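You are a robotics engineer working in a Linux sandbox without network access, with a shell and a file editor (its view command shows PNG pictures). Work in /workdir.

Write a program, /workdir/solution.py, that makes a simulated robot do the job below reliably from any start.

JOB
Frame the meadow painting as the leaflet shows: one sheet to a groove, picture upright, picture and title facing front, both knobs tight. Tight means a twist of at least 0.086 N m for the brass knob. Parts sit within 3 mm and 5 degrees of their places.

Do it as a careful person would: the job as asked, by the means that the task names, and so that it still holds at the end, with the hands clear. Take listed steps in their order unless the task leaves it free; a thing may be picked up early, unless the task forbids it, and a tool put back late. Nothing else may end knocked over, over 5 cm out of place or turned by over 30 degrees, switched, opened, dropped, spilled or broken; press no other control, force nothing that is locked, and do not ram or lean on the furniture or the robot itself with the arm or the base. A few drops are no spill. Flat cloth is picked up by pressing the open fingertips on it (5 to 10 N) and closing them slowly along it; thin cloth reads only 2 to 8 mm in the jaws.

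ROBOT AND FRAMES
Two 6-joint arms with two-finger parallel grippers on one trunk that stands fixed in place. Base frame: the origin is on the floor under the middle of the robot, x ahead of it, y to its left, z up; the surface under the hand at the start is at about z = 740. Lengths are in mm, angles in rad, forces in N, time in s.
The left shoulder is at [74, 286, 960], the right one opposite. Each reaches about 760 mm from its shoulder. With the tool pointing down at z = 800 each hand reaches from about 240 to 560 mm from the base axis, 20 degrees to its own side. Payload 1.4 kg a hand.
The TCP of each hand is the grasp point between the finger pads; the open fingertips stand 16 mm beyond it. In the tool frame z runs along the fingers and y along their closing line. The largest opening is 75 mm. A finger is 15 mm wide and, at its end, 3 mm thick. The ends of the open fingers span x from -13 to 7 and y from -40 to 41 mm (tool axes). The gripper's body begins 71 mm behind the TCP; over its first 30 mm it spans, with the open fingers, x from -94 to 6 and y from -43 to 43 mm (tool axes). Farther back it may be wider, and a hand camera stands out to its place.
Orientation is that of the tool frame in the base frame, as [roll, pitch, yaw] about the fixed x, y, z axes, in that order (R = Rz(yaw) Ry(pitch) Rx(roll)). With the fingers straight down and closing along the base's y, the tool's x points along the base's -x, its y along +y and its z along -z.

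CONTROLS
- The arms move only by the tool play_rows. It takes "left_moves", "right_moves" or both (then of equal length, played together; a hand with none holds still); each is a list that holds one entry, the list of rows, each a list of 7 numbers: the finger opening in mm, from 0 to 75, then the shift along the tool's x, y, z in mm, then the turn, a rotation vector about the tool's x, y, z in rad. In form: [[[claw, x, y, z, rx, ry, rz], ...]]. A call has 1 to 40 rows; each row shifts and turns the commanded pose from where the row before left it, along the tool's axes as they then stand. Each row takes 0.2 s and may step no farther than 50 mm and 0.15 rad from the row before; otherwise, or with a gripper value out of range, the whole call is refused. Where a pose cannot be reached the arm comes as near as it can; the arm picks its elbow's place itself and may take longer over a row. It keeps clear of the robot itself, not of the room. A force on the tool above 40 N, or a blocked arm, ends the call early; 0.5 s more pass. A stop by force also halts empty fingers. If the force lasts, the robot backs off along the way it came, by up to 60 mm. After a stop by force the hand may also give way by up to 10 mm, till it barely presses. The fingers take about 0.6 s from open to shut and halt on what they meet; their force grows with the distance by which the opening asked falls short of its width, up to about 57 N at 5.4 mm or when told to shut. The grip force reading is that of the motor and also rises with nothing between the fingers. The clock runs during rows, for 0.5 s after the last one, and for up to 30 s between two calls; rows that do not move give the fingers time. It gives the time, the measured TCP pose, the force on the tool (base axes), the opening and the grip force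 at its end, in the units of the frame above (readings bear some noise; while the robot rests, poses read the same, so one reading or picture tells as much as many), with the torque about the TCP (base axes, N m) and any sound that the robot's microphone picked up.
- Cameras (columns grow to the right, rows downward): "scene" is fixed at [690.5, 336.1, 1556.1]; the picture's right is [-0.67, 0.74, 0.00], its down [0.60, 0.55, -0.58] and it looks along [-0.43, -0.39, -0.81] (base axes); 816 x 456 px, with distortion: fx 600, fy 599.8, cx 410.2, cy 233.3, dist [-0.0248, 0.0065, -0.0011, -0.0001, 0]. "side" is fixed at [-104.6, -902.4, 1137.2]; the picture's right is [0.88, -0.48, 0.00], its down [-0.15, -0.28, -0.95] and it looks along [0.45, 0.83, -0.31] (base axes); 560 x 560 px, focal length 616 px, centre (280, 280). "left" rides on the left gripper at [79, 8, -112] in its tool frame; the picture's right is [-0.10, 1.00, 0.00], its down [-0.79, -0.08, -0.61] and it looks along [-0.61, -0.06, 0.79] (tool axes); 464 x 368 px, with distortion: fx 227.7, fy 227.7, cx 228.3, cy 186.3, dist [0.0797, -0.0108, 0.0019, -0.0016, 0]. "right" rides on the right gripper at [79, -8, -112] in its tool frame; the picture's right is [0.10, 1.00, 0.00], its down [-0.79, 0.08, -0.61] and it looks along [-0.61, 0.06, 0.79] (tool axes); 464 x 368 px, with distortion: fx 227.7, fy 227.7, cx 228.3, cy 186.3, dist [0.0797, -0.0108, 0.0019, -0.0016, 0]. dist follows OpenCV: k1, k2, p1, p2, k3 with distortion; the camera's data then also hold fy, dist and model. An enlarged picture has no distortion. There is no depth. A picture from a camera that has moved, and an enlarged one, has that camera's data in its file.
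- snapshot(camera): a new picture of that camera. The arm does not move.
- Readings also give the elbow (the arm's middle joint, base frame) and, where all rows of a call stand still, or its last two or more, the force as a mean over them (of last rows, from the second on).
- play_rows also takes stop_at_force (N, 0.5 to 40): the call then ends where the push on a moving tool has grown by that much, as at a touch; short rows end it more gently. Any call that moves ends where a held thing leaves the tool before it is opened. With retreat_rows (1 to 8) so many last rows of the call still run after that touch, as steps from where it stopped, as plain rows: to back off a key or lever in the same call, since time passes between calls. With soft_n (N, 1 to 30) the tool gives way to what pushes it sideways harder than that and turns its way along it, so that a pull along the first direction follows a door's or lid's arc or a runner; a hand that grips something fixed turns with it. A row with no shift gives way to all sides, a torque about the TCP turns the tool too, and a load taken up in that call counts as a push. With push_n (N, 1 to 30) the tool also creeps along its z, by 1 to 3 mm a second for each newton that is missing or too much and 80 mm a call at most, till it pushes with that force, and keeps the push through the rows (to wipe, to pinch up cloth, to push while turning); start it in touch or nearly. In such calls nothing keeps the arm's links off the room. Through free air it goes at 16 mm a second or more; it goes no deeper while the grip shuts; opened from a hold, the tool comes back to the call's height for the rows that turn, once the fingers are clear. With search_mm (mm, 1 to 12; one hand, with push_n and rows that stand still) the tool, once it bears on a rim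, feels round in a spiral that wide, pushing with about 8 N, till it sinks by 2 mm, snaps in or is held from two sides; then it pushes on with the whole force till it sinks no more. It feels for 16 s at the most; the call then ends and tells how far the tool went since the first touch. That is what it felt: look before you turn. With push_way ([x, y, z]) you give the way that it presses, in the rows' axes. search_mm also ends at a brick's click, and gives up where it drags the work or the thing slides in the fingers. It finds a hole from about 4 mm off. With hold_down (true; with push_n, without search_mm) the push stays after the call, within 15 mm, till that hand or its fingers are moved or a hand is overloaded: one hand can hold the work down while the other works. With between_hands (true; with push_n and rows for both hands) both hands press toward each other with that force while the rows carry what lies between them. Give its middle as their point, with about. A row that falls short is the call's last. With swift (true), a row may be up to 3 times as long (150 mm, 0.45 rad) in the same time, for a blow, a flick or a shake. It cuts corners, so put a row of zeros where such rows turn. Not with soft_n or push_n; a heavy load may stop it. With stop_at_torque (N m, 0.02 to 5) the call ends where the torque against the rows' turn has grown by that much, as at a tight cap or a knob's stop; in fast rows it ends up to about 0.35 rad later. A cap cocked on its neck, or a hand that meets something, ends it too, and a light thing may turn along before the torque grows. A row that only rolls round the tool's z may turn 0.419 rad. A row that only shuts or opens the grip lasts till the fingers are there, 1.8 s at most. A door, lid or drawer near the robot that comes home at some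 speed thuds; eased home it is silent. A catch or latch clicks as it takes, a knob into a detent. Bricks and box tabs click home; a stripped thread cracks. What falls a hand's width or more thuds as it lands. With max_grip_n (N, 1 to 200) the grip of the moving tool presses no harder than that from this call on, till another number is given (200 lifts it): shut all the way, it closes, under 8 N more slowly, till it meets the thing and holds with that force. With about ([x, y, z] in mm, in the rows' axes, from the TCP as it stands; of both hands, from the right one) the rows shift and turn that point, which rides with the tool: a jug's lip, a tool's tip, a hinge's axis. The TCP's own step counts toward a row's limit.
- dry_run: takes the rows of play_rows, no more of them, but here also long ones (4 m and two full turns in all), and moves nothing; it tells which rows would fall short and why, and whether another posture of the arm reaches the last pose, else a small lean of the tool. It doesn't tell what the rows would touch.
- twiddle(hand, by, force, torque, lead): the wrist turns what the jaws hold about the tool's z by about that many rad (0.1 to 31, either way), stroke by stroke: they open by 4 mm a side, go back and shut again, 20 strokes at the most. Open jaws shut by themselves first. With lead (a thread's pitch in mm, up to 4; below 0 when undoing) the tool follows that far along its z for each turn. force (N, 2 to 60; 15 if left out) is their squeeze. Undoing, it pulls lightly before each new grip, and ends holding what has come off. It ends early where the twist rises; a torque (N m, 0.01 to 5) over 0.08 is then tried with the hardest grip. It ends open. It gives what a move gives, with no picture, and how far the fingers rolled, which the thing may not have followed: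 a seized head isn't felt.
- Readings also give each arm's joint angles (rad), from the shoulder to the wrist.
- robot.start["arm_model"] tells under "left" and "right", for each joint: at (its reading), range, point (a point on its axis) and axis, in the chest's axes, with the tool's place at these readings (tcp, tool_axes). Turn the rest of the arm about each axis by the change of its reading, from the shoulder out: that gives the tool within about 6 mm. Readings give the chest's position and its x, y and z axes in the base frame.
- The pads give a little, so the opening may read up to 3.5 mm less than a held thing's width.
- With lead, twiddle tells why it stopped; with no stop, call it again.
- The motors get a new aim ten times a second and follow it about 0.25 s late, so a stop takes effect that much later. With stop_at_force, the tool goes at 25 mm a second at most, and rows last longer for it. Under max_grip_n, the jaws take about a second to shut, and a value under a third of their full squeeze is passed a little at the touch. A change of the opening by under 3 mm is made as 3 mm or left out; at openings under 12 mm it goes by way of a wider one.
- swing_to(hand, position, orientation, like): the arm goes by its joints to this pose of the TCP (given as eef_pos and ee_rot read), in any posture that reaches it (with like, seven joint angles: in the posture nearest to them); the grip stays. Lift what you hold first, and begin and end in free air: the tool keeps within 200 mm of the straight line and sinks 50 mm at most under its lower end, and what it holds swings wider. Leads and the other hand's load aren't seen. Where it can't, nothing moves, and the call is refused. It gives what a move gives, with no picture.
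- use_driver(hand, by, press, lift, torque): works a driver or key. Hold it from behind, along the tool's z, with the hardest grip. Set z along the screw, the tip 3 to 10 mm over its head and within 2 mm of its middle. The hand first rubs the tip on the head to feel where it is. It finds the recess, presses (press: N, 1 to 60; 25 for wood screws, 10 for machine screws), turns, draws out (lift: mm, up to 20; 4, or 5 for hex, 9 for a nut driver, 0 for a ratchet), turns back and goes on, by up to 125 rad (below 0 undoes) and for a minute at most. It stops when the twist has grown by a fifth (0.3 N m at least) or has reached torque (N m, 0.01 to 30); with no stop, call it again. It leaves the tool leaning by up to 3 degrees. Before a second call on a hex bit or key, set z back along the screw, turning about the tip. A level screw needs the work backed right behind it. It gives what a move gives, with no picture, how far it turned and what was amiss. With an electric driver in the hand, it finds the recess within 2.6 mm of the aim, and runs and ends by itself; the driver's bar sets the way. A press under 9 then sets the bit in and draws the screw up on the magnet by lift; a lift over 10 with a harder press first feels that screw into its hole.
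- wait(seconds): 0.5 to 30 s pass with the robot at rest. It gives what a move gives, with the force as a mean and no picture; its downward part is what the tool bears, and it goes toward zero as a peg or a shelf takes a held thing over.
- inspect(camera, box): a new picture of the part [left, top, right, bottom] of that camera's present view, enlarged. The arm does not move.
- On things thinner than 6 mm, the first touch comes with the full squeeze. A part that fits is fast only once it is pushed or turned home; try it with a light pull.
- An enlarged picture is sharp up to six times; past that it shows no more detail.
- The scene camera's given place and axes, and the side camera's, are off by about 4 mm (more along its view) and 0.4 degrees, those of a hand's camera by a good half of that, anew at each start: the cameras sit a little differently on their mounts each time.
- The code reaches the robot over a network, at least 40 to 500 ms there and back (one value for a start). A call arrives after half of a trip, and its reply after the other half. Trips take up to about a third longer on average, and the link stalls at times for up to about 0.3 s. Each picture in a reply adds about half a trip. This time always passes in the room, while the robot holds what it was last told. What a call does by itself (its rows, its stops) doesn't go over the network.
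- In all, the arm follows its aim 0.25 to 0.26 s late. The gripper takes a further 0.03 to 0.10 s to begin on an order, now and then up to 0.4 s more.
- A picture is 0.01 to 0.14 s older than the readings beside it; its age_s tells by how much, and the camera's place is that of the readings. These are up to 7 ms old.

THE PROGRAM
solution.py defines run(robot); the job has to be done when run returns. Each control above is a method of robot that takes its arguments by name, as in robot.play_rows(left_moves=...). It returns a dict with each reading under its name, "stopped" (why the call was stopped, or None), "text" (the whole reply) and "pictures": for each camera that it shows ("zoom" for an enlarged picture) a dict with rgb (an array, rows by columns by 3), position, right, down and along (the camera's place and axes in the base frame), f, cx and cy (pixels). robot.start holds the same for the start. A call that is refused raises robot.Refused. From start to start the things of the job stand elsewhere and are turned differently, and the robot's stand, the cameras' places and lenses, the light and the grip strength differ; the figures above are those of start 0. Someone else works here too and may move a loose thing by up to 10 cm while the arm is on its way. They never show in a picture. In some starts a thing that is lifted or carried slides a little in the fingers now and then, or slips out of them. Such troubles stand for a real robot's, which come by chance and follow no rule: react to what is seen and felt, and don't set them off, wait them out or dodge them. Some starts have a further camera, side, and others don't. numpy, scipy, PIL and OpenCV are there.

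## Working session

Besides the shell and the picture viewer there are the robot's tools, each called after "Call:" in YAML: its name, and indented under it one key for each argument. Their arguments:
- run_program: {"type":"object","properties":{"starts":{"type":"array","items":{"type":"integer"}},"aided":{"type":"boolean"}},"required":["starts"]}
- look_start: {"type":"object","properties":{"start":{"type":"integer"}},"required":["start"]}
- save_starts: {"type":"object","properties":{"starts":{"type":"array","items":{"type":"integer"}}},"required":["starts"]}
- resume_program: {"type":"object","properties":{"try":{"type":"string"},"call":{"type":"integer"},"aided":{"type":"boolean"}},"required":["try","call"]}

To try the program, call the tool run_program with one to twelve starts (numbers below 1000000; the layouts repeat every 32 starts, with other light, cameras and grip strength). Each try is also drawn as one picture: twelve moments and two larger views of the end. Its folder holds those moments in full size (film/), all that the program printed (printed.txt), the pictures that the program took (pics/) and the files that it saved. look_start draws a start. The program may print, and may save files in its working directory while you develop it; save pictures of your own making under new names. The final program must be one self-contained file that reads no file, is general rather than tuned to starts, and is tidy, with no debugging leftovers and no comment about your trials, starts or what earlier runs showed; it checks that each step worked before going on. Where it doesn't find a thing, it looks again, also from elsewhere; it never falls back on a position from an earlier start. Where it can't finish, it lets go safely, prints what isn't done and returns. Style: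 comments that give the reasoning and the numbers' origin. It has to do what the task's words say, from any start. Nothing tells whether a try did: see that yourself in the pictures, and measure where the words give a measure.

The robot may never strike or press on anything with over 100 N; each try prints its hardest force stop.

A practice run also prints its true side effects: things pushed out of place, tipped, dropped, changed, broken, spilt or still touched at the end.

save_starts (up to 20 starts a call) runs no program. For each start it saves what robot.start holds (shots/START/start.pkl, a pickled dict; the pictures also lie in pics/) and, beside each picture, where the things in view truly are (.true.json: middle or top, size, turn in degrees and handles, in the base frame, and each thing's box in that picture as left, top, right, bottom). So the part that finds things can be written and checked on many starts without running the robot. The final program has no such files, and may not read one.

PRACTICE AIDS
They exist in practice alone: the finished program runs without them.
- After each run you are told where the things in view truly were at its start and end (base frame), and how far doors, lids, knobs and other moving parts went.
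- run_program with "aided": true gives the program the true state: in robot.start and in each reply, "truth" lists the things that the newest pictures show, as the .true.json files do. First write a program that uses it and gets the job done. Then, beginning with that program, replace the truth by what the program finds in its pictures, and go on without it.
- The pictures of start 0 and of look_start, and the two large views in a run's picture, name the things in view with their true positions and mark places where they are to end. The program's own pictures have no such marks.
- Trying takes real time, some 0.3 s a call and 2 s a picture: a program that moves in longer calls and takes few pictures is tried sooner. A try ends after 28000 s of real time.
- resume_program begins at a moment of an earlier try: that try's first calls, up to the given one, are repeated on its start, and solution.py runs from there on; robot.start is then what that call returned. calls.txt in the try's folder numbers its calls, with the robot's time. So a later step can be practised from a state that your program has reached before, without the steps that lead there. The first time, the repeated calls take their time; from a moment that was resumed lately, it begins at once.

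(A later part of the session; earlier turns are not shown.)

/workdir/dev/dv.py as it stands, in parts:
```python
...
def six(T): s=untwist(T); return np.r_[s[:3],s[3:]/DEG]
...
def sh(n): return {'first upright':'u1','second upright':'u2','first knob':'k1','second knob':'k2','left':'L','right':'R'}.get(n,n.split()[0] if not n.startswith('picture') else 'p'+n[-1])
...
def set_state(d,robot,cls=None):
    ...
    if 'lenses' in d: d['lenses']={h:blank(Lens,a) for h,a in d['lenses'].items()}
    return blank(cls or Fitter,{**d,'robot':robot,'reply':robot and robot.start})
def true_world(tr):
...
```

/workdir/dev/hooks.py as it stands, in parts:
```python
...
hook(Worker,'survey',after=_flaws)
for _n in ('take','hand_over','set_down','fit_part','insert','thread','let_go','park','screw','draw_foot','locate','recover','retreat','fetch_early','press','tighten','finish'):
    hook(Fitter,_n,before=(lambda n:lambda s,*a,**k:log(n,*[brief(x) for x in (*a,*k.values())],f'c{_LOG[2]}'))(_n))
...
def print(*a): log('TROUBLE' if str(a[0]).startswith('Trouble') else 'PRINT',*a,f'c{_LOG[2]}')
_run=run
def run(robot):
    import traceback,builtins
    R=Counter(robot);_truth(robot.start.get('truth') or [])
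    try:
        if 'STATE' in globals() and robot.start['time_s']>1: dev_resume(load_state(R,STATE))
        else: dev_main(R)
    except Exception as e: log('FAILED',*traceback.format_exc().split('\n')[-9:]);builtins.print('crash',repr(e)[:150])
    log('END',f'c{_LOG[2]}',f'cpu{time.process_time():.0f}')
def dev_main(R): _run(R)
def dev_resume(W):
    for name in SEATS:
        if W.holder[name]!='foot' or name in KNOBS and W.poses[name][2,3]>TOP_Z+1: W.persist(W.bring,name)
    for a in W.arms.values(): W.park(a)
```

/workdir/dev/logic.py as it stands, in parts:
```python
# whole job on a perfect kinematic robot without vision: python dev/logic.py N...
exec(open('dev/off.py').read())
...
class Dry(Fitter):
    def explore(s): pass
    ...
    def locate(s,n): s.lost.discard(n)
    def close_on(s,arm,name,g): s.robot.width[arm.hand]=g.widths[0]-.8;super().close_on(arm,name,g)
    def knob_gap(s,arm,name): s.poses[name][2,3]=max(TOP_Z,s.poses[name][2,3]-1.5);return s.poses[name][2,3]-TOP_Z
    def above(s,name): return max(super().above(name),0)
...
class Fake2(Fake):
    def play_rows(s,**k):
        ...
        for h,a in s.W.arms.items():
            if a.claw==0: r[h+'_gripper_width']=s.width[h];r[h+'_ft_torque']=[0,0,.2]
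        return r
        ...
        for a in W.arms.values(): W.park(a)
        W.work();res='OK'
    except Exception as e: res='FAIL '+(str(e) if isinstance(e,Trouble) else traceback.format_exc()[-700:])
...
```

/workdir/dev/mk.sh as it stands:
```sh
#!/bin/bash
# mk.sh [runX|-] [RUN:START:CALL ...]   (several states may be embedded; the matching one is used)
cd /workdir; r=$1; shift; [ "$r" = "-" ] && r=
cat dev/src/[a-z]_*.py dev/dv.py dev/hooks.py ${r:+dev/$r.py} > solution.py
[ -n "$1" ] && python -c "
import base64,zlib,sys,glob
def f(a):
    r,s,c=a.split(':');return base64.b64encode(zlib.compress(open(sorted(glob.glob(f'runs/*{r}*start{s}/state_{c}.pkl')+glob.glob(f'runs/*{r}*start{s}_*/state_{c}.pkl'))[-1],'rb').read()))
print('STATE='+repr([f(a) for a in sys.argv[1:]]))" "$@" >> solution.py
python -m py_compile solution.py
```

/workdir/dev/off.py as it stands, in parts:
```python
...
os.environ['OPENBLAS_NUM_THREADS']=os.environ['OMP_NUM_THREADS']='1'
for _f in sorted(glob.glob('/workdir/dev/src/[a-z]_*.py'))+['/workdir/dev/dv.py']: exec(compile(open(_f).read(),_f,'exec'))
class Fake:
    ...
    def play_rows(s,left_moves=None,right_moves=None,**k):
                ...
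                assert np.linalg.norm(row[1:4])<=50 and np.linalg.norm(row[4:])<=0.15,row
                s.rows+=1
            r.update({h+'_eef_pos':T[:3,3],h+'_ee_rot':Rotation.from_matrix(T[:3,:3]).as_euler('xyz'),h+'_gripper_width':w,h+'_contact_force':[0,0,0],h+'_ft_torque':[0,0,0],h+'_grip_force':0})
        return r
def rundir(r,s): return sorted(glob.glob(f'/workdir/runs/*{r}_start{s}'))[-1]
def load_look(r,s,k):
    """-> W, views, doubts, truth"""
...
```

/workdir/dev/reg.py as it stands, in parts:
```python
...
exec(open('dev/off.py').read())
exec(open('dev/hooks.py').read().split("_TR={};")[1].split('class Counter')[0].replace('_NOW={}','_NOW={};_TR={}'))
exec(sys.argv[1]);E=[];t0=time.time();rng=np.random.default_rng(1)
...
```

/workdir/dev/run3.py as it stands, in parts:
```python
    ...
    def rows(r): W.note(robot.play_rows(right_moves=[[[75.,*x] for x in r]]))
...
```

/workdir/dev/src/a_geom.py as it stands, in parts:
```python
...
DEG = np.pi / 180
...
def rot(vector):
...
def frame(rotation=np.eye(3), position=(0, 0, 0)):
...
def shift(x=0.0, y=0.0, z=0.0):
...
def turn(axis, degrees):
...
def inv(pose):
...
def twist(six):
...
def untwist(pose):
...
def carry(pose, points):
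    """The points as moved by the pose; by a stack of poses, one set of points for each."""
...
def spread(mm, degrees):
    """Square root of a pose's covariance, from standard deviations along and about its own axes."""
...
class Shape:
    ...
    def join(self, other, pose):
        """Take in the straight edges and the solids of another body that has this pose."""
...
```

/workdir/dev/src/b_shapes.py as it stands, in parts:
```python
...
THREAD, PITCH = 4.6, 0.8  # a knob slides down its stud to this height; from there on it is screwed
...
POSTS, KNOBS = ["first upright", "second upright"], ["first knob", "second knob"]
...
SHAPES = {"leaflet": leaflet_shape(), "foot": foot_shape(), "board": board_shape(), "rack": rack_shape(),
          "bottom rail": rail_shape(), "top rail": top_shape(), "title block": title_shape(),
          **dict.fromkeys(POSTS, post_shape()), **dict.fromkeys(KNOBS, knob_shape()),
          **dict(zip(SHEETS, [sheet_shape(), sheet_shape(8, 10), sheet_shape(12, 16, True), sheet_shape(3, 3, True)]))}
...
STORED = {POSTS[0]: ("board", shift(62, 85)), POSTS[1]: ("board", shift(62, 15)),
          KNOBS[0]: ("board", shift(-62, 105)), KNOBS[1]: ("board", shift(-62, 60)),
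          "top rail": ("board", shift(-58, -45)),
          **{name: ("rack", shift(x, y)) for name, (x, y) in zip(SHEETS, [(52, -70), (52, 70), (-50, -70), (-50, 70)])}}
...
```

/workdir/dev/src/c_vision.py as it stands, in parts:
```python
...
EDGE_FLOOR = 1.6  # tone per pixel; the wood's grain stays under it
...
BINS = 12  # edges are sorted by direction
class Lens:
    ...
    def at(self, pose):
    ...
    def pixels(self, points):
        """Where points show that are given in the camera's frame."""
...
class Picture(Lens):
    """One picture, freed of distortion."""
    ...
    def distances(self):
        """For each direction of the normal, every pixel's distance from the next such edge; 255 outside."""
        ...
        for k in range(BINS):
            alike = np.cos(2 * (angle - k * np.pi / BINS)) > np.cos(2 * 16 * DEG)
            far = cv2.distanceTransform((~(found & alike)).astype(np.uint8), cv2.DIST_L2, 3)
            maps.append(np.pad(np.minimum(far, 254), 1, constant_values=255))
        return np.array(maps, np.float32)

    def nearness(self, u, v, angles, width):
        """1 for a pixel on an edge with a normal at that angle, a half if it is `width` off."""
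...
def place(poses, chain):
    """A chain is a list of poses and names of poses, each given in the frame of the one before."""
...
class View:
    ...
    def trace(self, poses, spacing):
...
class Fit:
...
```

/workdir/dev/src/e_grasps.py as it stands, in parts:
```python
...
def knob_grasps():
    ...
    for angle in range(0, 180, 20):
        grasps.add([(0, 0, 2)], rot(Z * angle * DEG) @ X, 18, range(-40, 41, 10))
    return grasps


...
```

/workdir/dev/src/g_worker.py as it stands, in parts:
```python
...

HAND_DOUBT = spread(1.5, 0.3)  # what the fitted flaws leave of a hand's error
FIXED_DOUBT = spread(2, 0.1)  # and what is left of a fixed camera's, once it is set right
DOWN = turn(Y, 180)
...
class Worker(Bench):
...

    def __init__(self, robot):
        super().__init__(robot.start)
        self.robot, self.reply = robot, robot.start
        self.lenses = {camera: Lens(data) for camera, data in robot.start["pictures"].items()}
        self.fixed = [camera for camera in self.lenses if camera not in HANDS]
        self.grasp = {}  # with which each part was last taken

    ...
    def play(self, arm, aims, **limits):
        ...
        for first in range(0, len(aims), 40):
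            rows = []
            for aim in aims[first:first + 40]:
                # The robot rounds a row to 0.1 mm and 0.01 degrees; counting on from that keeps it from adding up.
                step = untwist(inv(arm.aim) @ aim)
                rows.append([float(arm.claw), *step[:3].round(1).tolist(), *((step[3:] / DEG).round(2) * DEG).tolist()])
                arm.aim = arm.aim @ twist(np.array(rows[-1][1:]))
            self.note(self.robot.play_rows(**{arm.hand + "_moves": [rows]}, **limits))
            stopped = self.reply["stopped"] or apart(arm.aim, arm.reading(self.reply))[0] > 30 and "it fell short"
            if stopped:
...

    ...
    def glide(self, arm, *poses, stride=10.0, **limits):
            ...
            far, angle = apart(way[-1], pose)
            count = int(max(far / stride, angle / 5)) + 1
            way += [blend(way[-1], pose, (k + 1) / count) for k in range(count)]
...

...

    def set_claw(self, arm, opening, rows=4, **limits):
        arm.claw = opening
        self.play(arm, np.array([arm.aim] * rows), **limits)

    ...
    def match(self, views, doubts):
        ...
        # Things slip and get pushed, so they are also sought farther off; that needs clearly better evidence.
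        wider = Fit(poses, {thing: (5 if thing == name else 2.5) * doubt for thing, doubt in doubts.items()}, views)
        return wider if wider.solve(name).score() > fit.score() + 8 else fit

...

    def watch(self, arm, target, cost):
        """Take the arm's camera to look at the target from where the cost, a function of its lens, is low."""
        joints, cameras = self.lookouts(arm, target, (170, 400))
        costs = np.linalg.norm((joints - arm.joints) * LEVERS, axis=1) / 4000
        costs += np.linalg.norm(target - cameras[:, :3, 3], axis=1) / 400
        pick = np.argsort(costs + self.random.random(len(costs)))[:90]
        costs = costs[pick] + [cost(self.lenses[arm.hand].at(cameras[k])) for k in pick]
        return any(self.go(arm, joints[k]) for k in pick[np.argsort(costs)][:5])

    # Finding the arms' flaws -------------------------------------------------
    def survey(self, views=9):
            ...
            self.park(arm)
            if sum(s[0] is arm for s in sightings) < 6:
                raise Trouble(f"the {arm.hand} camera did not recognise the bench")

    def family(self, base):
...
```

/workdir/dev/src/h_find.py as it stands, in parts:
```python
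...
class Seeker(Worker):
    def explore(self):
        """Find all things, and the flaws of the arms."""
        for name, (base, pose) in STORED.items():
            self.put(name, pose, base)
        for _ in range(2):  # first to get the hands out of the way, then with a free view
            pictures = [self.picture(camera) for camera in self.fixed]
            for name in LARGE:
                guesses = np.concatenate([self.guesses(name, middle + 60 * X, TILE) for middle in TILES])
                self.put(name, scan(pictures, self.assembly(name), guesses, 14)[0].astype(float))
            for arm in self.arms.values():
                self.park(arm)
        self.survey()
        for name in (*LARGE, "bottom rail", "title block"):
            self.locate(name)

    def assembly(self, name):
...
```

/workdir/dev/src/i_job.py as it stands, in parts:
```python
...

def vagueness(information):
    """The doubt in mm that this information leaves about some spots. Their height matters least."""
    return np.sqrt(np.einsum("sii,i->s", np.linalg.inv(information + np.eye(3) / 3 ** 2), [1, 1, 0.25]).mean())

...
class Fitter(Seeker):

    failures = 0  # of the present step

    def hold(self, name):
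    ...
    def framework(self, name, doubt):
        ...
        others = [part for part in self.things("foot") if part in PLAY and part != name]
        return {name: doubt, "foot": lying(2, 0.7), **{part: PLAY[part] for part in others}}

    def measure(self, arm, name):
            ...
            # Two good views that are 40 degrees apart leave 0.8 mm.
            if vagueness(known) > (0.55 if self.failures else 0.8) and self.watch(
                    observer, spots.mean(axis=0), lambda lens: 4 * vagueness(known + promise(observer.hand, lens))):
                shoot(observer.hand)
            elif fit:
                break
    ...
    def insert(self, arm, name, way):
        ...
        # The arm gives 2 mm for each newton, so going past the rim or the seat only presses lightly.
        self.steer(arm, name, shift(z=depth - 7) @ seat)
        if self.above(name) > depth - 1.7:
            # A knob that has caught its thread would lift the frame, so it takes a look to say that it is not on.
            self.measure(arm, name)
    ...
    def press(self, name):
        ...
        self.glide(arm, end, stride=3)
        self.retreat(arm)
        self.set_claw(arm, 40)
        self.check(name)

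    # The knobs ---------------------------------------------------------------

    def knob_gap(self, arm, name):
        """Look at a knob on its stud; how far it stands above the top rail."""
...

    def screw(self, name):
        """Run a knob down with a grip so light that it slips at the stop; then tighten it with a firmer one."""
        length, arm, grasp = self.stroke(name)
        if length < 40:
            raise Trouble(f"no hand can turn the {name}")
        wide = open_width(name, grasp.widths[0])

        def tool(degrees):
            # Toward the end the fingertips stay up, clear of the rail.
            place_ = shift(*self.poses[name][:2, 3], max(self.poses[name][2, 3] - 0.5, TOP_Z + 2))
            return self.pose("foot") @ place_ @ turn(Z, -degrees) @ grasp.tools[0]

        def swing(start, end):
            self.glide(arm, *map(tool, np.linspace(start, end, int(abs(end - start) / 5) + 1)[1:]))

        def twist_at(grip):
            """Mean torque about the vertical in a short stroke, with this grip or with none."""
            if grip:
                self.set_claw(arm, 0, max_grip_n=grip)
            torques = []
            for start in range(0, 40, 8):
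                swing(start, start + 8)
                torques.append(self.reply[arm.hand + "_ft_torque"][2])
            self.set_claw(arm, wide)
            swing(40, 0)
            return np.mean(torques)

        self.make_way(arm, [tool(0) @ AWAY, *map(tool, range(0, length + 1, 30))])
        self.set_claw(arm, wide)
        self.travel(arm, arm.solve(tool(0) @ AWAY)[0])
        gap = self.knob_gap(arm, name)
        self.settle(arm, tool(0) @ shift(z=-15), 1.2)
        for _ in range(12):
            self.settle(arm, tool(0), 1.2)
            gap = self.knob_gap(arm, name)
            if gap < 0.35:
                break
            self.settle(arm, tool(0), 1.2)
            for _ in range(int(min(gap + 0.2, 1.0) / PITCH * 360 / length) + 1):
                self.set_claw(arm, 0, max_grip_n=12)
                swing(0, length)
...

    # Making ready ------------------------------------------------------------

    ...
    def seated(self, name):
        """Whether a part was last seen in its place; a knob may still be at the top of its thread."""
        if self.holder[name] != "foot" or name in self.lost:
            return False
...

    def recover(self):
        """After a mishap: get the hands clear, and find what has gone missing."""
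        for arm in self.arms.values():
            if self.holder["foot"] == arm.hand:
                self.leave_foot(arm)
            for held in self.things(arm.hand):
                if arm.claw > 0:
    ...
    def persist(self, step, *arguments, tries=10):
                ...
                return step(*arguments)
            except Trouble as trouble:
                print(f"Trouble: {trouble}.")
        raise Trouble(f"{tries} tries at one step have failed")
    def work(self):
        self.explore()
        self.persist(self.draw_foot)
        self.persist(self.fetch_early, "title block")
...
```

View /workdir/m0.png

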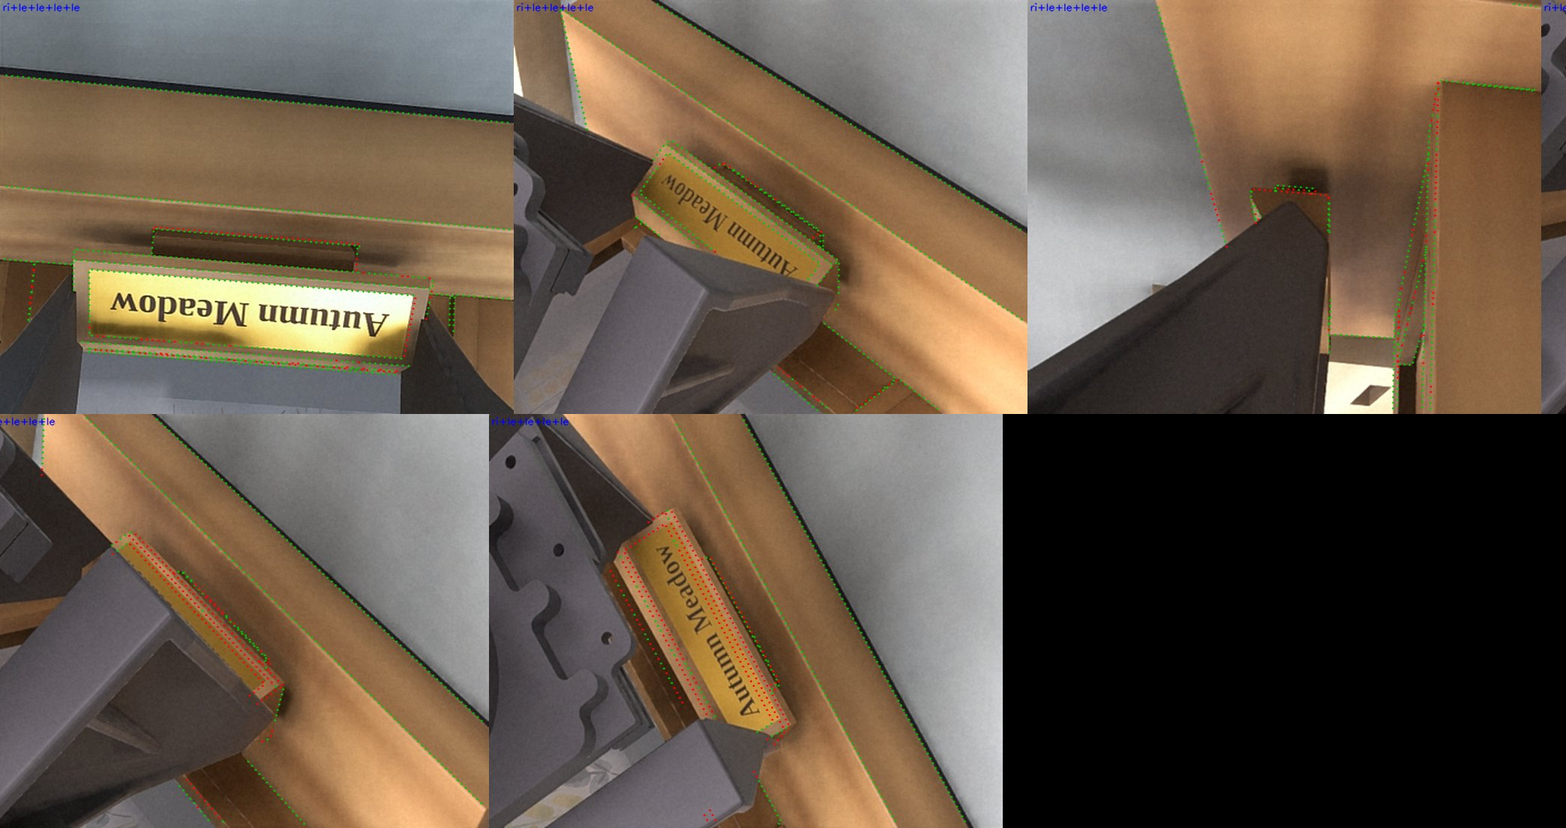

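```bash
cd /workdir && cat > dev/pert.py <<'E'
# robustness of Worker.match to perturbed priors: python dev/pert.py 'code' trials RUN:START[:from:to] ...
exec(open('dev/off.py').read())
os.makedirs('/tmp/base',exist_ok=True);cases=[]
def rel(P,W,name): return carry(inv(place(P,W.chain('foot')))@place(P,W.chain(name)),SPOTS[name])
for a in sys.argv[3:]:
    r,s,*lim=a.split(':');lo,hi=map(int,lim) if lim else (0,999)
    cases+=[(r,s,int(f[-7:-4])) for f in sorted(glob.glob(rundir(r,s)+'/L*.pkl')) if lo<=int(f[-7:-4])<=hi]
good=[]
for c in cases:
    f='/tmp/base/%s_%s_%d.pkl'%c
    if not os.path.exists(f):
        W,views,doubts,now=load_look(*c);name=next(iter(views[0].bodies));b=None
        if 'foot' in views[0].bodies and name!='foot': fit=W.match(views,doubts);b=(fit.poses(),fit.free)
        pickle.dump(b,open(f,'wb'))
    b=pickle.load(open(f,'rb'))
    if b: good.append((c,b))
exec(sys.argv[1]);E=[];t0=time.time();bad=[]
for c,(P,free) in good:
    W,views,doubts,now=load_look(*c);name=next(iter(views[0].bodies));rng=np.random.default_rng(c[2]);doubts=globals().get('tweak',lambda W,d:d)(W,doubts)
    eyes=[(v.camera,v.picture.pose) for v in views]
    for t in range(int(sys.argv[2])):
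        Q={n:P[n]@twist(free[n]@rng.normal(0,globals().get('SC',.7),free[n].shape[1])) if n in free else P[n] for n in P}
        W.all_poses=lambda:Q
        e=np.abs(rel(W.match(views,doubts).poses(),W,name)-rel(P,W,name)).max();E.append(e)
        if e>1.2: bad.append(f'{c[1]}:{c[2]}:{sh(name)}:{e:.1f}')
E=np.array(E);print(len(E),'>.6:',(E>.6).sum(),'>1.2:',(E>1.2).sum(),'>2.5:',(E>2.5).sum(),f'{time.time()-t0:.0f}s',*bad)
E
cat > /tmp/v1.py <<'E'
def _dist(self):
    smooth = cv2.GaussianBlur(self.tone, (0, 0), 0.7)
    gx, gy = (cv2.Sobel(smooth, cv2.CV_32F, *d) for d in ((1, 0), (0, 1)))
    xx, yy, xy = (gx * gx).sum(2), (gy * gy).sum(2), (gx * gy).sum(2)
    angle = 0.5 * np.arctan2(2 * xy, xx - yy)
    strength = np.sqrt(xx + yy) / 8
    floor = max(EDGE_FLOOR, 2.5 * float(np.median(strength)))
    dx, dy = ((strength * f(angle) * 50).astype(np.int16) for f in (np.cos, np.sin))
    found = cv2.Canny(dx, dy, floor * 50, floor * 100, L2gradient=True) > 255 * self.explained
    maps = []
    for k in range(BINS):
        alike = found & (np.cos(2 * (angle - k * np.pi / BINS)) > np.cos(2 * 16 * DEG))
        far, farther = (cv2.distanceTransform((~e).astype(np.uint8), cv2.DIST_L2, 3) for e in (alike, alike & (strength > STRONG * floor)))
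        maps.append(np.pad(np.minimum(np.minimum(np.hypot(np.minimum(far,300), PEN), farther), 254), 1, constant_values=255))
    return np.array(maps, np.float32)
Picture.distances=functools.cached_property(_dist);Picture.distances.__set_name__(Picture,'distances')
E
. dev/env; S="030:15:1:49 030:15:57:62 030:15:66:75 029:15"; python dev/pert.py '' 0 $S; (python dev/pert.py '' 3 $S > /tmp/a.txt & (python dev/pert.py 'exec(open("/tmp/v1.py").read());STRONG=4;PEN=1.3' 3 $S; python dev/reg.py 'exec(open("/tmp/v1.py").read());STRONG=4;PEN=1.3' 030:15:50:56) > /tmp/b.txt; wait); cat /tmp/a.txt /tmp/b.txt
```

```text
0 >.6: 0 >1.2: 0 >2.5: 0 1s
186 >.6: 34 >1.2: 17 >2.5: 7 125s 15:3:window:1.4 15:3:window:1.6 15:3:window:1.3 15:20:k1:1.4 15:20:k1:1.6 15:20:k1:1.5 15:30:k1:1.8 15:34:k2:1.2 15:37:k2:9.4 15:41:k2:1.4 15:60:title:6.2 15:62:title:5.5 15:69:title:8.6 15:70:title:5.8 15:73:title:2.1 15:74:title:5.6 15:5:meadow:4.1
186 >.6: 35 >1.2: 13 >2.5: 2 129s 15:3:window:1.4 15:3:window:1.4 15:4:window:1.7 15:11:clear:3.8 15:20:k1:1.5 15:20:k1:1.6 15:20:k1:2.0 15:30:k1:1.8 15:34:k2:1.2 15:41:k2:1.3 15:66:title:1.7 15:73:title:2.2 15:74:title:5.7
030:15:50:56 53 err[0.2 5.9 0.1] tilt0/0 title:440/0.84 foot:313/0.86 u1:21/0.95 u2:217/0.83 bottom:60/0.65 title[0 0 0 0 -0.1 0] foot[0 0.8 0 0 0 0.1]
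030:15:50:56 54 err[5.3 4.1 -3.2] tilt1/0 title:436/0.60 foot:419/0.87 u1:21/0.81 u2:248/0.94 bottom:153/0.91 title[-2.8 0.4 -0.9 0.1 -0.5 0] foot[-2.9 1.0 0 0 0 -0.1]
030:15:50:56 55 err[0 5.5 0.9] tilt0/0 title:812/0.78 foot:575/0.83 u1:17/0.77 u2:248/0.91 bottom:103/0.61 title[-0.9 -0.3 0.2 0 0.2 0] foot[-0.8 0.7 0 0 0 0.1]
7 median [0.  0.  0.3] rms [0.77 1.32 0.86] 7s
```

```bash
cd /workdir && cat > /tmp/t.py <<'E'
exec(open('dev/off.py').read())
acc={}
for f in glob.glob('/tmp/base/*.pkl'):
    b=pickle.load(open(f,'rb'))
    if not b: continue
    r,s,k=os.path.basename(f)[:-4].split('_');W,views,doubts,now=load_look(r,s,int(k));P0=W.all_poses()
    for n in b[1]: acc.setdefault('picture' if n.startswith('picture') else 'hand' if n in HANDS else n if n not in SEATS or W.holder[n]=='foot' else 'held',[]).append(six(inv(P0.get(n,np.eye(4)))@b[0][n]))
for n,l in acc.items(): print(n,len(l),'rms',np.sqrt(np.mean(np.square(l),0)),'max',np.abs(l).max(0))
E
. dev/env; python /tmp/t.py
```

```text
hand 67 rms [0.51 0.43 0.4  0.06 0.08 0.07] max [1.38 1.63 1.18 0.17 0.32 0.2 ]
second knob 8 rms [0.1  0.34 0.79 0.38 0.14 0.  ] max [0.25 0.95 1.3  1.05 0.34 0.  ]
foot 62 rms [0.4  0.51 0.   0.   0.   0.17] max [1.34 1.21 0.   0.   0.   0.57]
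first knob 9 rms [0.29 0.12 0.76 0.05 0.21 0.  ] max [0.62 0.34 1.6  0.09 0.51 0.01]
scene 27 rms [0.64 1.47 2.25 0.06 0.02 0.04] max [1.58 4.31 4.   0.21 0.03 0.08]
held 40 rms [0.34 0.59 0.28 0.21 0.2  0.07] max [1.13 2.2  0.73 1.11 0.62 0.25]
first upright 47 rms [0.09 0.07 0.04 0.23 0.09 0.47] max [0.2  0.25 0.19 1.18 0.26 1.24]
second upright 47 rms [0.04 0.12 0.03 0.12 0.13 0.41] max [0.14 0.6  0.06 0.27 0.81 1.55]
top rail 28 rms [0.26 0.24 0.14 0.05 0.09 0.15] max [0.84 0.76 0.69 0.15 0.25 0.48]
bottom rail 47 rms [0.08 0.06 0.09 0.02 0.04 0.03] max [0.22 0.15 0.25 0.09 0.13 0.11]
side 20 rms [1.38 0.35 2.23 0.03 0.05 0.06] max [3.36 0.89 3.88 0.08 0.14 0.14]
window mount 1 rms [0.09 0.04 0.54 0.19 0.22 0.09] max [0.09 0.04 0.54 0.19 0.22 0.09]
picture 67 rms [0.54 0.53 0.66 0.09 0.09 0.1 ] max [1.65 1.33 1.57 0.2  0.3  0.32]
meadow painting 1 rms [0.18 0.   0.16 0.   0.3  0.02] max [0.18 0.   0.16 0.   0.3  0.02]
title block 1 rms [0.39 0.02 0.36 0.04 0.33 0.06] max [0.39 0.02 0.36 0.04 0.33 0.06]
clear pane 1 rms [0.44 0.58 0.42 0.15 0.17 0.15] max [0.44 0.58 0.42 0.15 0.17 0.15]
```

```bash
cd /workdir && python - <<'E'
import sys;sys.path.insert(0,'dev');from sub import sub
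sub('c_vision.py','''            alike = np.cos(2 * (angle - k * np.pi / BINS)) > np.cos(2 * 16 * DEG)
            far = cv2.distanceTransform((~(found & alike)).astype(np.uint8), cv2.DIST_L2, 3)
            maps.append(np.pad(np.minimum(far, 254), 1, constant_values=255))
''','''            alike = found & (np.cos(2 * (angle - k * np.pi / BINS)) > np.cos(2 * 16 * DEG))
            faint, firm = (np.minimum(cv2.distanceTransform((~edges).astype(np.uint8), cv2.DIST_L2, 3), 254)
                           for edges in (alike, alike & (strength > 4 * floor)))
            # Faint lines are common and prove little, so even a hit on one counts as 1.3 pixels off.
            maps.append(np.pad(np.minimum(np.hypot(faint, 1.3), firm), 1, constant_values=255))
''')
sub('g_worker.py','''HAND_DOUBT = spread(1.5, 0.3)  # what the fitted flaws leave of a hand's error
FIXED_DOUBT = spread(2, 0.1)''','''HAND_DOUBT = spread(1.1, 0.2)  # twice what the fitted flaws typically leave of a hand's error
FIXED_DOUBT = spread((2, 2, 3), 0.1)''')
sub('g_worker.py','(5 if thing == name else 2.5)','(5 if thing == name else 3.5)')
sub('i_job.py','return {name: doubt, "foot": lying(2, 0.7),','return {name: doubt, "foot": lying(1.2, 0.4),')
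E
cat > /tmp/v2.py <<'E'
SC=.5
def tweak(W,d): return {n:(HAND_DOUBT if n in HANDS else lying(1.2,.4) if n=='foot' else r) for n,r in d.items()}
E
cat > /tmp/v3.py <<'E'
exec(open('/tmp/v2.py').read())
def evidence(fit):
    P=fit.poses();e=-0.5*fit.z@fit.z
    for v in fit.views:
        v.trace(P,5);e+=EW*(v.weights*(v.picture.nearness(*v.picture.pixels(v.seen).T,np.arctan2(*v.normals.T[::-1]),1.5)-.3)).sum()
    return e
_s=Fit.solve
def solve2(self,last=None):
    if len(self.views)<2: return _s(self,last)
    b=copy.copy(self);b.views=self.views[::-1];b.count=dict(self.count);b.total=dict(self.total)
    return max([_s(self,last),_s(b,last)],key=evidence)
Fit.solve=solve2;EW=.5
E
. dev/env; S="030:15:1:49 030:15:57:62 030:15:66:75 029:15"; (python dev/pert.py 'exec(open("/tmp/v2.py").read())' 3 $S > /tmp/a.txt & (python dev/pert.py 'exec(open("/tmp/v3.py").read())' 3 $S) > /tmp/b.txt; wait); cat /tmp/a.txt /tmp/b.txt
```

```text
186 >.6: 20 >1.2: 5 >2.5: 0 139s 15:3:window:1.3 15:5:window:1.4 15:20:k1:1.4 15:30:k1:1.3 15:73:title:1.7
186 >.6: 19 >1.2: 6 >2.5: 0 269s 15:3:window:1.3 15:5:window:1.3 15:5:window:1.4 15:20:k1:2.0 15:20:k1:1.4 15:30:k1:1.3
```

```bash
cd /workdir && python - <<'E'
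import sys;sys.path.insert(0,'dev');from sub import sub
sub('g_worker.py','''    def watch(self, arm, target, cost):
        """Take the arm's camera to look at the target from where the cost, a function of its lens, is low."""
        joints, cameras = self.lookouts(arm, target, (170, 400))
        costs = np.linalg.norm((joints - arm.joints) * LEVERS, axis=1) / 4000
        costs += np.linalg.norm(target - cameras[:, :3, 3], axis=1) / 400
        pick = np.argsort(costs + self.random.random(len(costs)))[:90]
        costs = costs[pick] + [cost(self.lenses[arm.hand].at(cameras[k])) for k in pick]
        return any(self.go(arm, joints[k]) for k in pick[np.argsort(costs)][:5])
''','''    def watch(self, arm, target, cost, limit=np.inf):
        """Take the arm's camera to look at the target from where the cost, a function of its lens, is low."""
        joints, cameras = self.lookouts(arm, target, (170, 400))
        efforts = np.linalg.norm((joints - arm.joints) * LEVERS, axis=1) / 4000
        efforts += np.linalg.norm(target - cameras[:, :3, 3], axis=1) / 400
        pick = np.argsort(efforts + self.random.random(len(efforts)))[:90]
        costs = {k: cost(self.lenses[arm.hand].at(cameras[k])) for k in pick}
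        best = sorted((k for k in pick if costs[k] < limit), key=lambda k: costs[k] + efforts[k])
        return any(self.go(arm, joints[k]) for k in best[:5])
''')
sub('i_job.py','''            if vagueness(known) > (0.55 if self.failures else 0.8) and self.watch(
                    observer, spots.mean(axis=0), lambda lens: 4 * vagueness(known + promise(observer.hand, lens))):
''','''            if vagueness(known) > (0.55 if self.failures else 0.8) and self.watch(
                    observer, spots.mean(axis=0), lambda lens: 4 * vagueness(known + promise(observer.hand, lens)),
                    limit=4 * 0.85 * vagueness(known)):
''')
sub('g_worker.py','''            rows = []
            for aim in aims[first:first + 40]:
                # The robot rounds a row to 0.1 mm and 0.01 degrees; counting on from that keeps it from adding up.
                step = untwist(inv(arm.aim) @ aim)
                rows.append([float(arm.claw), *step[:3].round(1).tolist(), *((step[3:] / DEG).round(2) * DEG).tolist()])
                arm.aim = arm.aim @ twist(np.array(rows[-1][1:]))
            self.note(self.robot.play_rows(**{arm.hand + "_moves": [rows]}, **limits))
''','''            rows, reached = [], arm.aim
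            for aim in aims[first:first + 40]:
                # The robot rounds a row to 0.1 mm and 0.01 degrees; counting on from that keeps it from adding up.
                step = untwist(inv(reached) @ aim)
                rows.append([float(arm.claw), *step[:3].round(1).tolist(), *((step[3:] / DEG).round(2) * DEG).tolist()])
                reached = reached @ twist(np.array(rows[-1][1:]))
            self.note(self.robot.play_rows(**{arm.hand + "_moves": [rows]}, **limits))
            arm.aim = reached
''')
sub('g_worker.py','count = int(max(far / stride, angle / 5)) + 1','count = int(max(far / stride, angle / 7.2)) + 1')
sub('g_worker.py','''    def set_claw(self, arm, opening, rows=4, **limits):
        arm.claw = opening
        self.play(arm, np.array([arm.aim] * rows), **limits)''','''    def set_claw(self, arm, opening, **limits):
        arm.claw = opening
        self.play(arm, [arm.aim, arm.aim], **limits)''')
sub('i_job.py','''        self.steer(arm, name, shift(z=depth - 7) @ seat)
        if self.above(name) > depth - 1.7:
''','''        inside = shift(z=depth - 7) @ seat
        self.steer(arm, name, inside)
        if self.above(name) > depth - 2.7:
            # Friction can hold a chamfer on the rim; a small circle works it loose.
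            self.steer(arm, name, *(shift(*rot(k * Z) @ (3.5, 0, -2)) @ inside for k in range(7)), inside)
        if self.above(name) > depth - 1.7:
''')
s=open('dev/src/i_job.py').read()
a=s.index('    def screw(self, name):');b=s.index('    # Making ready')
s=s[:a]+'''    def screw(self, name):
        """Run a knob down with a grip so light that it slips at the stop; then tighten it with a firmer one."""
        length, arm, grasp = self.stroke(name)
        if length < 40:
            raise Trouble(f"no hand can turn the {name}")
        wide = open_width(name, grasp.widths[0])

        def tool(degrees):
            # Toward the end the fingertips stay up, clear of the rail.
            spot = shift(*self.poses[name][:2, 3], max(self.poses[name][2, 3] - 0.5, TOP_Z + 2))
            return self.pose("foot") @ spot @ turn(Z, -degrees) @ grasp.tools[0]

        def swing(start, end):
            self.glide(arm, *map(tool, np.linspace(start, end, int(abs(end - start) / 7) + 2)[1:]))

        def centre():
            gap = self.knob_gap(arm, name)
            self.settle(arm, tool(0), 1.2)
            return gap

        def work(grip, ends):
            """Turn on to each of these angles with this grip, or with none; the mean torque read at them."""
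            if grip:
                self.set_claw(arm, 0, max_grip_n=grip)
                if not self.grips(arm, grasp):
                    raise Trouble(f"the {arm.hand} hand missed the {name}")
            torques = []
            for start, end in zip((0, *ends), ends):
                swing(start, end)
                torques.append(self.reply[arm.hand + "_ft_torque"][2])
            self.set_claw(arm, wide)
            swing(ends[-1], 0)
            return np.mean(torques)

        self.make_way(arm, [tool(0) @ AWAY, *map(tool, range(0, length + 1, 30))])
        self.set_claw(arm, wide)
        self.travel(arm, arm.solve(tool(0) @ AWAY)[0])
        self.knob_gap(arm, name)
        self.settle(arm, tool(0) @ shift(z=-15), 1.2)
        self.settle(arm, tool(0), 1.2)
        gaps = [np.inf, centre()]
        # The gap is seen to about 0.4 mm, so a small one that no longer shrinks also means that the knob is down.
        while gaps[-1] > 0.35 and not gaps[-2] - 0.25 < gaps[-1] < 1.2:
            if len(gaps) > 12:
                raise Trouble(f"the {name} does not run down")
            for _ in range(int(min(gaps[-1] + 0.2, 1.2) / PITCH * 360 / length) + 1):
                work(LIGHT_GRIP, [length])
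            gaps.append(centre())
        # Short strokes, since this twist is nearly enough to turn the frame. The joints' friction is taken off it.
        ends, twists = range(7, 43, 7), [0.0]
        friction = work(0, ends)
        for grip in FIRM_GRIPS:
            twists.append(work(grip, ends) - friction)
            if min(twists[-2:]) > TIGHT + 0.03:
                self.tight.add(name)
                return self.back_off(arm)
            centre()
        raise Trouble(f"the {name} does not get tight")

'''+s[b:]
s=s.replace('''

def vagueness(''','''TIGHT = 0.086  # N m
# On a knob the pads slip at 0.0055 N m for each newton of grip: the light grip gives 0.07 N m, the first firm one 0.2.
LIGHT_GRIP, FIRM_GRIPS = 12, [36] * 8 + [45] * 4 + [200] * 4


def vagueness(''',1)
s=s.replace('''    failures = 0  # of the present step
''','''    def __init__(self, robot):
        super().__init__(robot)
        self.failures = 0  # of the present step
        self.tight = set()  # the knobs that have been tightened
''')
s=s.replace('''        for name in SEATS:
            self.persist(self.bring, name)
''','''        for name in SEATS:
            self.persist(self.bring, name)

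    def undone(self):
        return [name for name in SEATS if not self.seated(name) or name in KNOBS and name not in self.tight]

    def put_away(self, arm, name):
        """Stand a held part back where it is kept, or else on any free spot."""
        hold = self.hold(name)
        free = [self.pose(holder) @ pose for holder, pose in self.berths(name) if holder != "foot"]
        pose = next((pose for pose in free if self.taking(arm, name, pose, hold)[0] > 0 and self.room_for(name, pose)), None)
        pose = self.stopover(name, arm, hold, np.ones(1))[2] if pose is None else pose
        if pose is None:
            raise Trouble(f"there is no place for the {name}")
        self.set_down(arm, name, pose)

    def finish(self):
        """Leave the hands empty and clear of everything."""
        self.lost.clear()
        self.recover()
        for arm in self.arms.values():
            for name in self.things(arm.hand):
                self.put_away(arm, name)
            self.park(arm)
''')
s=s.replace('''        if self.holder[name] != "foot" or name in self.lost:''','''        if self.holder.get(name) != "foot" or name in self.lost:''')
s=s.replace('''            if self.holder["foot"] == arm.hand:
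                self.leave_foot(arm)
            for held''','''            if "foot" in self.things(arm.hand):
                self.leave_foot(arm)
            for held''')
s=s.replace('''    def recover(self):
        """After a mishap: get the hands clear, and find what has gone missing."""
        for arm in self.arms.values():''','''    def withdraw(self):
        """Back the hands out of whatever they were doing."""
        for arm in self.arms.values():''')
s=s.replace('''            self.retreat(arm)
        for name in SHAPES:  # the large things come first
''','''            self.retreat(arm)

    def recover(self):
        """After a mishap: get the hands clear, and find what has gone missing."""
        self.withdraw()
        for name in SHAPES:  # the large things come first
''')
s=s.replace('''        self.lost.clear()
        self.recover()
''','''        self.withdraw()
''')
s=s.replace('''            except Trouble as trouble:
                print(f"Trouble''','''            except (Trouble, self.robot.Refused) as trouble:
                print(f"Trouble''')
s=s.replace("        self.explore()\n","        self.persist(self.explore, tries=3)\n")
open('dev/src/i_job.py','w').write(s)
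open('dev/src/z_run.py','w').write('''

def run(robot):
    fitter = Fitter(robot)
    for stage in (fitter.work, functools.partial(fitter.persist, fitter.finish, tries=3)):
        try:
            stage()
        except Trouble as trouble:
            print(f"Giving up: {trouble}.")
    print(f"Not done: {', '.join(fitter.undone())}." if fitter.undone() else "The painting is framed.")
''')
sub('e_grasps.py',"18, range(-40, 41, 10))\n    return grasps","18, [-90, -70, *range(-40, 41, 10), 70, 90])\n    return grasps")
s=open('dev/dv.py').read().replace("{**d,'robot':robot,","{'failures':0,'tight':set(),**d,'robot':robot,");open('dev/dv.py','w').write(s)
s=open('dev/hooks.py').read().replace("    for a in W.arms.values(): W.park(a)\n","    W.finish();print(W.undone())\n");open('dev/hooks.py','w').write(s)
E
grep -n "def persist" -A12 dev/src/i_job.py
```

```text
501:    def persist(self, step, *arguments, tries=10):
502-        for self.failures in range(tries):
503-            try:
504-                if self.failures:
505-                    self.recover()
506-                return step(*arguments)
507-            except (Trouble, self.robot.Refused) as trouble:
508-                print(f"Trouble: {trouble}.")
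509-        raise Trouble(f"{tries} tries at one step have failed")
510-
511-    def work(self):
512-        self.persist(self.explore, tries=3)
513-        self.persist(self.draw_foot)
```

```bash
cd /workdir && python - <<'E'
import sys;sys.path.insert(0,'dev');from sub import sub
sub('i_job.py','''    def withdraw(self):
        """Back the hands out of whatever they were doing."""
        for arm in self.arms.values():
            if "foot" in self.things(arm.hand):
                self.leave_foot(arm)
            for held in self.things(arm.hand):
                if arm.claw > 0:
                    self.let_go(arm, held, None)
            self.retreat(arm)

    def recover(self):
        """After a mishap: get the hands clear, and find what has gone missing."""
        self.withdraw()
        for name in SHAPES:  # the large things come first
            if name in self.lost:
                self.locate(name)

    def persist(self, step, *arguments, tries=10):
        for self.failures in range(tries):
            try:
                if self.failures:
                    self.recover()
                return step(*arguments)
''','''    def withdraw(self, arm):
        """Back a hand out of whatever it was doing."""
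        if "foot" in self.things(arm.hand):
            self.leave_foot(arm)
        for held in self.things(arm.hand):
            if arm.claw > 0:
                self.let_go(arm, held, None)
        self.retreat(arm)

    def persist(self, step, *arguments, tries=10):
        """Do a step, once all things are found. After a mishap, get the hands clear and begin it anew."""
        for self.failures in range(tries):
            try:
                for arm in self.arms.values() if self.failures else ():
                    self.withdraw(arm)
                for name in SHAPES:  # the large things come first
                    if name in self.lost:
                        self.locate(name)
                return step(*arguments)
''')
sub('i_job.py',"        self.persist(self.explore, tries=3)\n","        self.explore()\n")
sub('i_job.py','''    def finish(self):
        """Leave the hands empty and clear of everything."""
        self.withdraw()
        for arm in self.arms.values():
            for name in self.things(arm.hand):
                self.put_away(arm, name)
            self.park(arm)
''','''    def finish(self, arm):
        """Leave a hand empty and clear of everything."""
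        self.withdraw(arm)
        for name in self.things(arm.hand):
            self.put_away(arm, name)
        self.park(arm)
''')
open('dev/src/z_run.py','w').write('''

def run(robot):
    fitter = Fitter(robot)
    for stage in (fitter.work, *(functools.partial(fitter.finish, arm) for arm in fitter.arms.values())):
        try:
            stage()
        except (Trouble, robot.Refused) as trouble:
            print(f"Giving up: {trouble}.")
    print(f"Not done: {', '.join(fitter.undone())}." if fitter.undone() else "The painting is framed.")
''')
sub('h_find.py','''        """Find all things, and the flaws of the arms."""
        for name, (base, pose) in STORED.items():
            self.put(name, pose, base)
        for _ in range(2):  # first to get the hands out of the way, then with a free view
            pictures = [self.picture(camera) for camera in self.fixed]
            for name in LARGE:
                guesses = np.concatenate([self.guesses(name, middle + 60 * X, TILE) for middle in TILES])
                self.put(name, scan(pictures, self.assembly(name), guesses, 14)[0].astype(float))
            for arm in self.arms.values():
                self.park(arm)
        self.survey()
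        for name in (*LARGE, "bottom rail", "title block"):
            self.locate(name)
''','''        """Find the large things roughly, and by them the flaws of the arms."""
        for name, (base, pose) in STORED.items():
            self.put(name, pose, base)
        for look in range(4):
            pictures = [self.picture(camera) for camera in self.fixed]
            for name in LARGE:
                guesses = np.concatenate([self.guesses(name, middle + 60 * X, TILE) for middle in TILES])
                self.put(name, scan(pictures, self.assembly(name), guesses, 14)[0].astype(float))
            for arm in self.arms.values():
                self.park(arm)
            # The first look only serves to get the hands out of the view.
            if look and self.survey():
                return
        raise Trouble("the hands' cameras do not recognise the bench")
''')
sub('g_worker.py','''            if sum(s[0] is arm for s in sightings) < 6:
                raise Trouble(f"the {arm.hand} camera did not recognise the bench")
''','''        return all(sum(s[0] is arm for s in sightings) >= 6 for arm in self.arms.values())
''')
s=open('dev/hooks.py').read().replace("    W.finish();print(W.undone())\n","    for a in W.arms.values(): W.finish(a)\n    print(W.undone())\n").replace("'recover',","'withdraw',");open('dev/hooks.py','w').write(s)
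s=open('dev/logic.py').read().replace("'recover'","'withdraw'").replace("W.work();res='OK'","W.work();[W.finish(a) for a in W.arms.values()];res='OK'+str(W.undone())").replace("r[h+'_ft_torque']=[0,0,.2]","r[h+'_ft_torque']=[0,0,.2]").replace("def knob_gap(s,arm,name): ","def knob_gap(s,arm,name): s.robot.width[arm.hand]=17;");open('dev/logic.py','w').write(s)
E
. dev/env; (python dev/logic.py 1 4 & python dev/logic.py 15 12; wait); dev/mk.sh; timeout 300 python dev/smoke.py 1 50 | tail -5 | cut -c1-200
```

```text
1 FAIL the left hand was stopped: it fell short 0s calls 1 rows 11 
15 FAIL the left hand was stopped: it fell short 0s calls 1 rows 15 
4 FAIL the left hand was stopped: it fell short 0s calls 1 rows 8 
12 FAIL the left hand was stopped: it fell short 0s calls 1 rows 17 
  L001 confirm leaflet:15/1.00 leaflet[0.1 0 0 0 0 0]
locate foot c49
FAILED                  ~^^^^^^^^   File "/workdir/dev/smoke.py", line 19, in inspect     def inspect(s,camera,box): return {**s.rep(),'pictures':{'zoom':s.start['pictures'][camera]}}                 
END c51 cpu19
```

```bash
cd /workdir && python - <<'E'
s=open('dev/off.py').read()
s=s.replace("                s.rows+=1\n","                s.rows+=1;T=T@twist(np.array(row[1:]))\n");open('dev/off.py','w').write(s)
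s=open('dev/hooks.py').read().replace("_run=run\n","Fitter.persist.__kwdefaults__['tries']=5\n_run=run\n");open('dev/hooks.py','w').write(s)
E
. dev/env; (python dev/logic.py 1 4 & python dev/logic.py 15 12; wait); dev/mk.sh
```

```text
15 OK[] 13s calls 289 rows 1952 hand:r:window set_:l:title with:l with:r
1 OK[] 16s calls 311 rows 2105 hand:r:u2 hand:l:window set_:r:title with:l with:r
12 OK[] 12s calls 275 rows 1782 with:l with:r
4 OK[] 21s calls 336 rows 2282 set_:l:title hand:r:u2 hand:r:bottom hand:l:backing hand:l:meadow hand:l:clear with:l with:r
```

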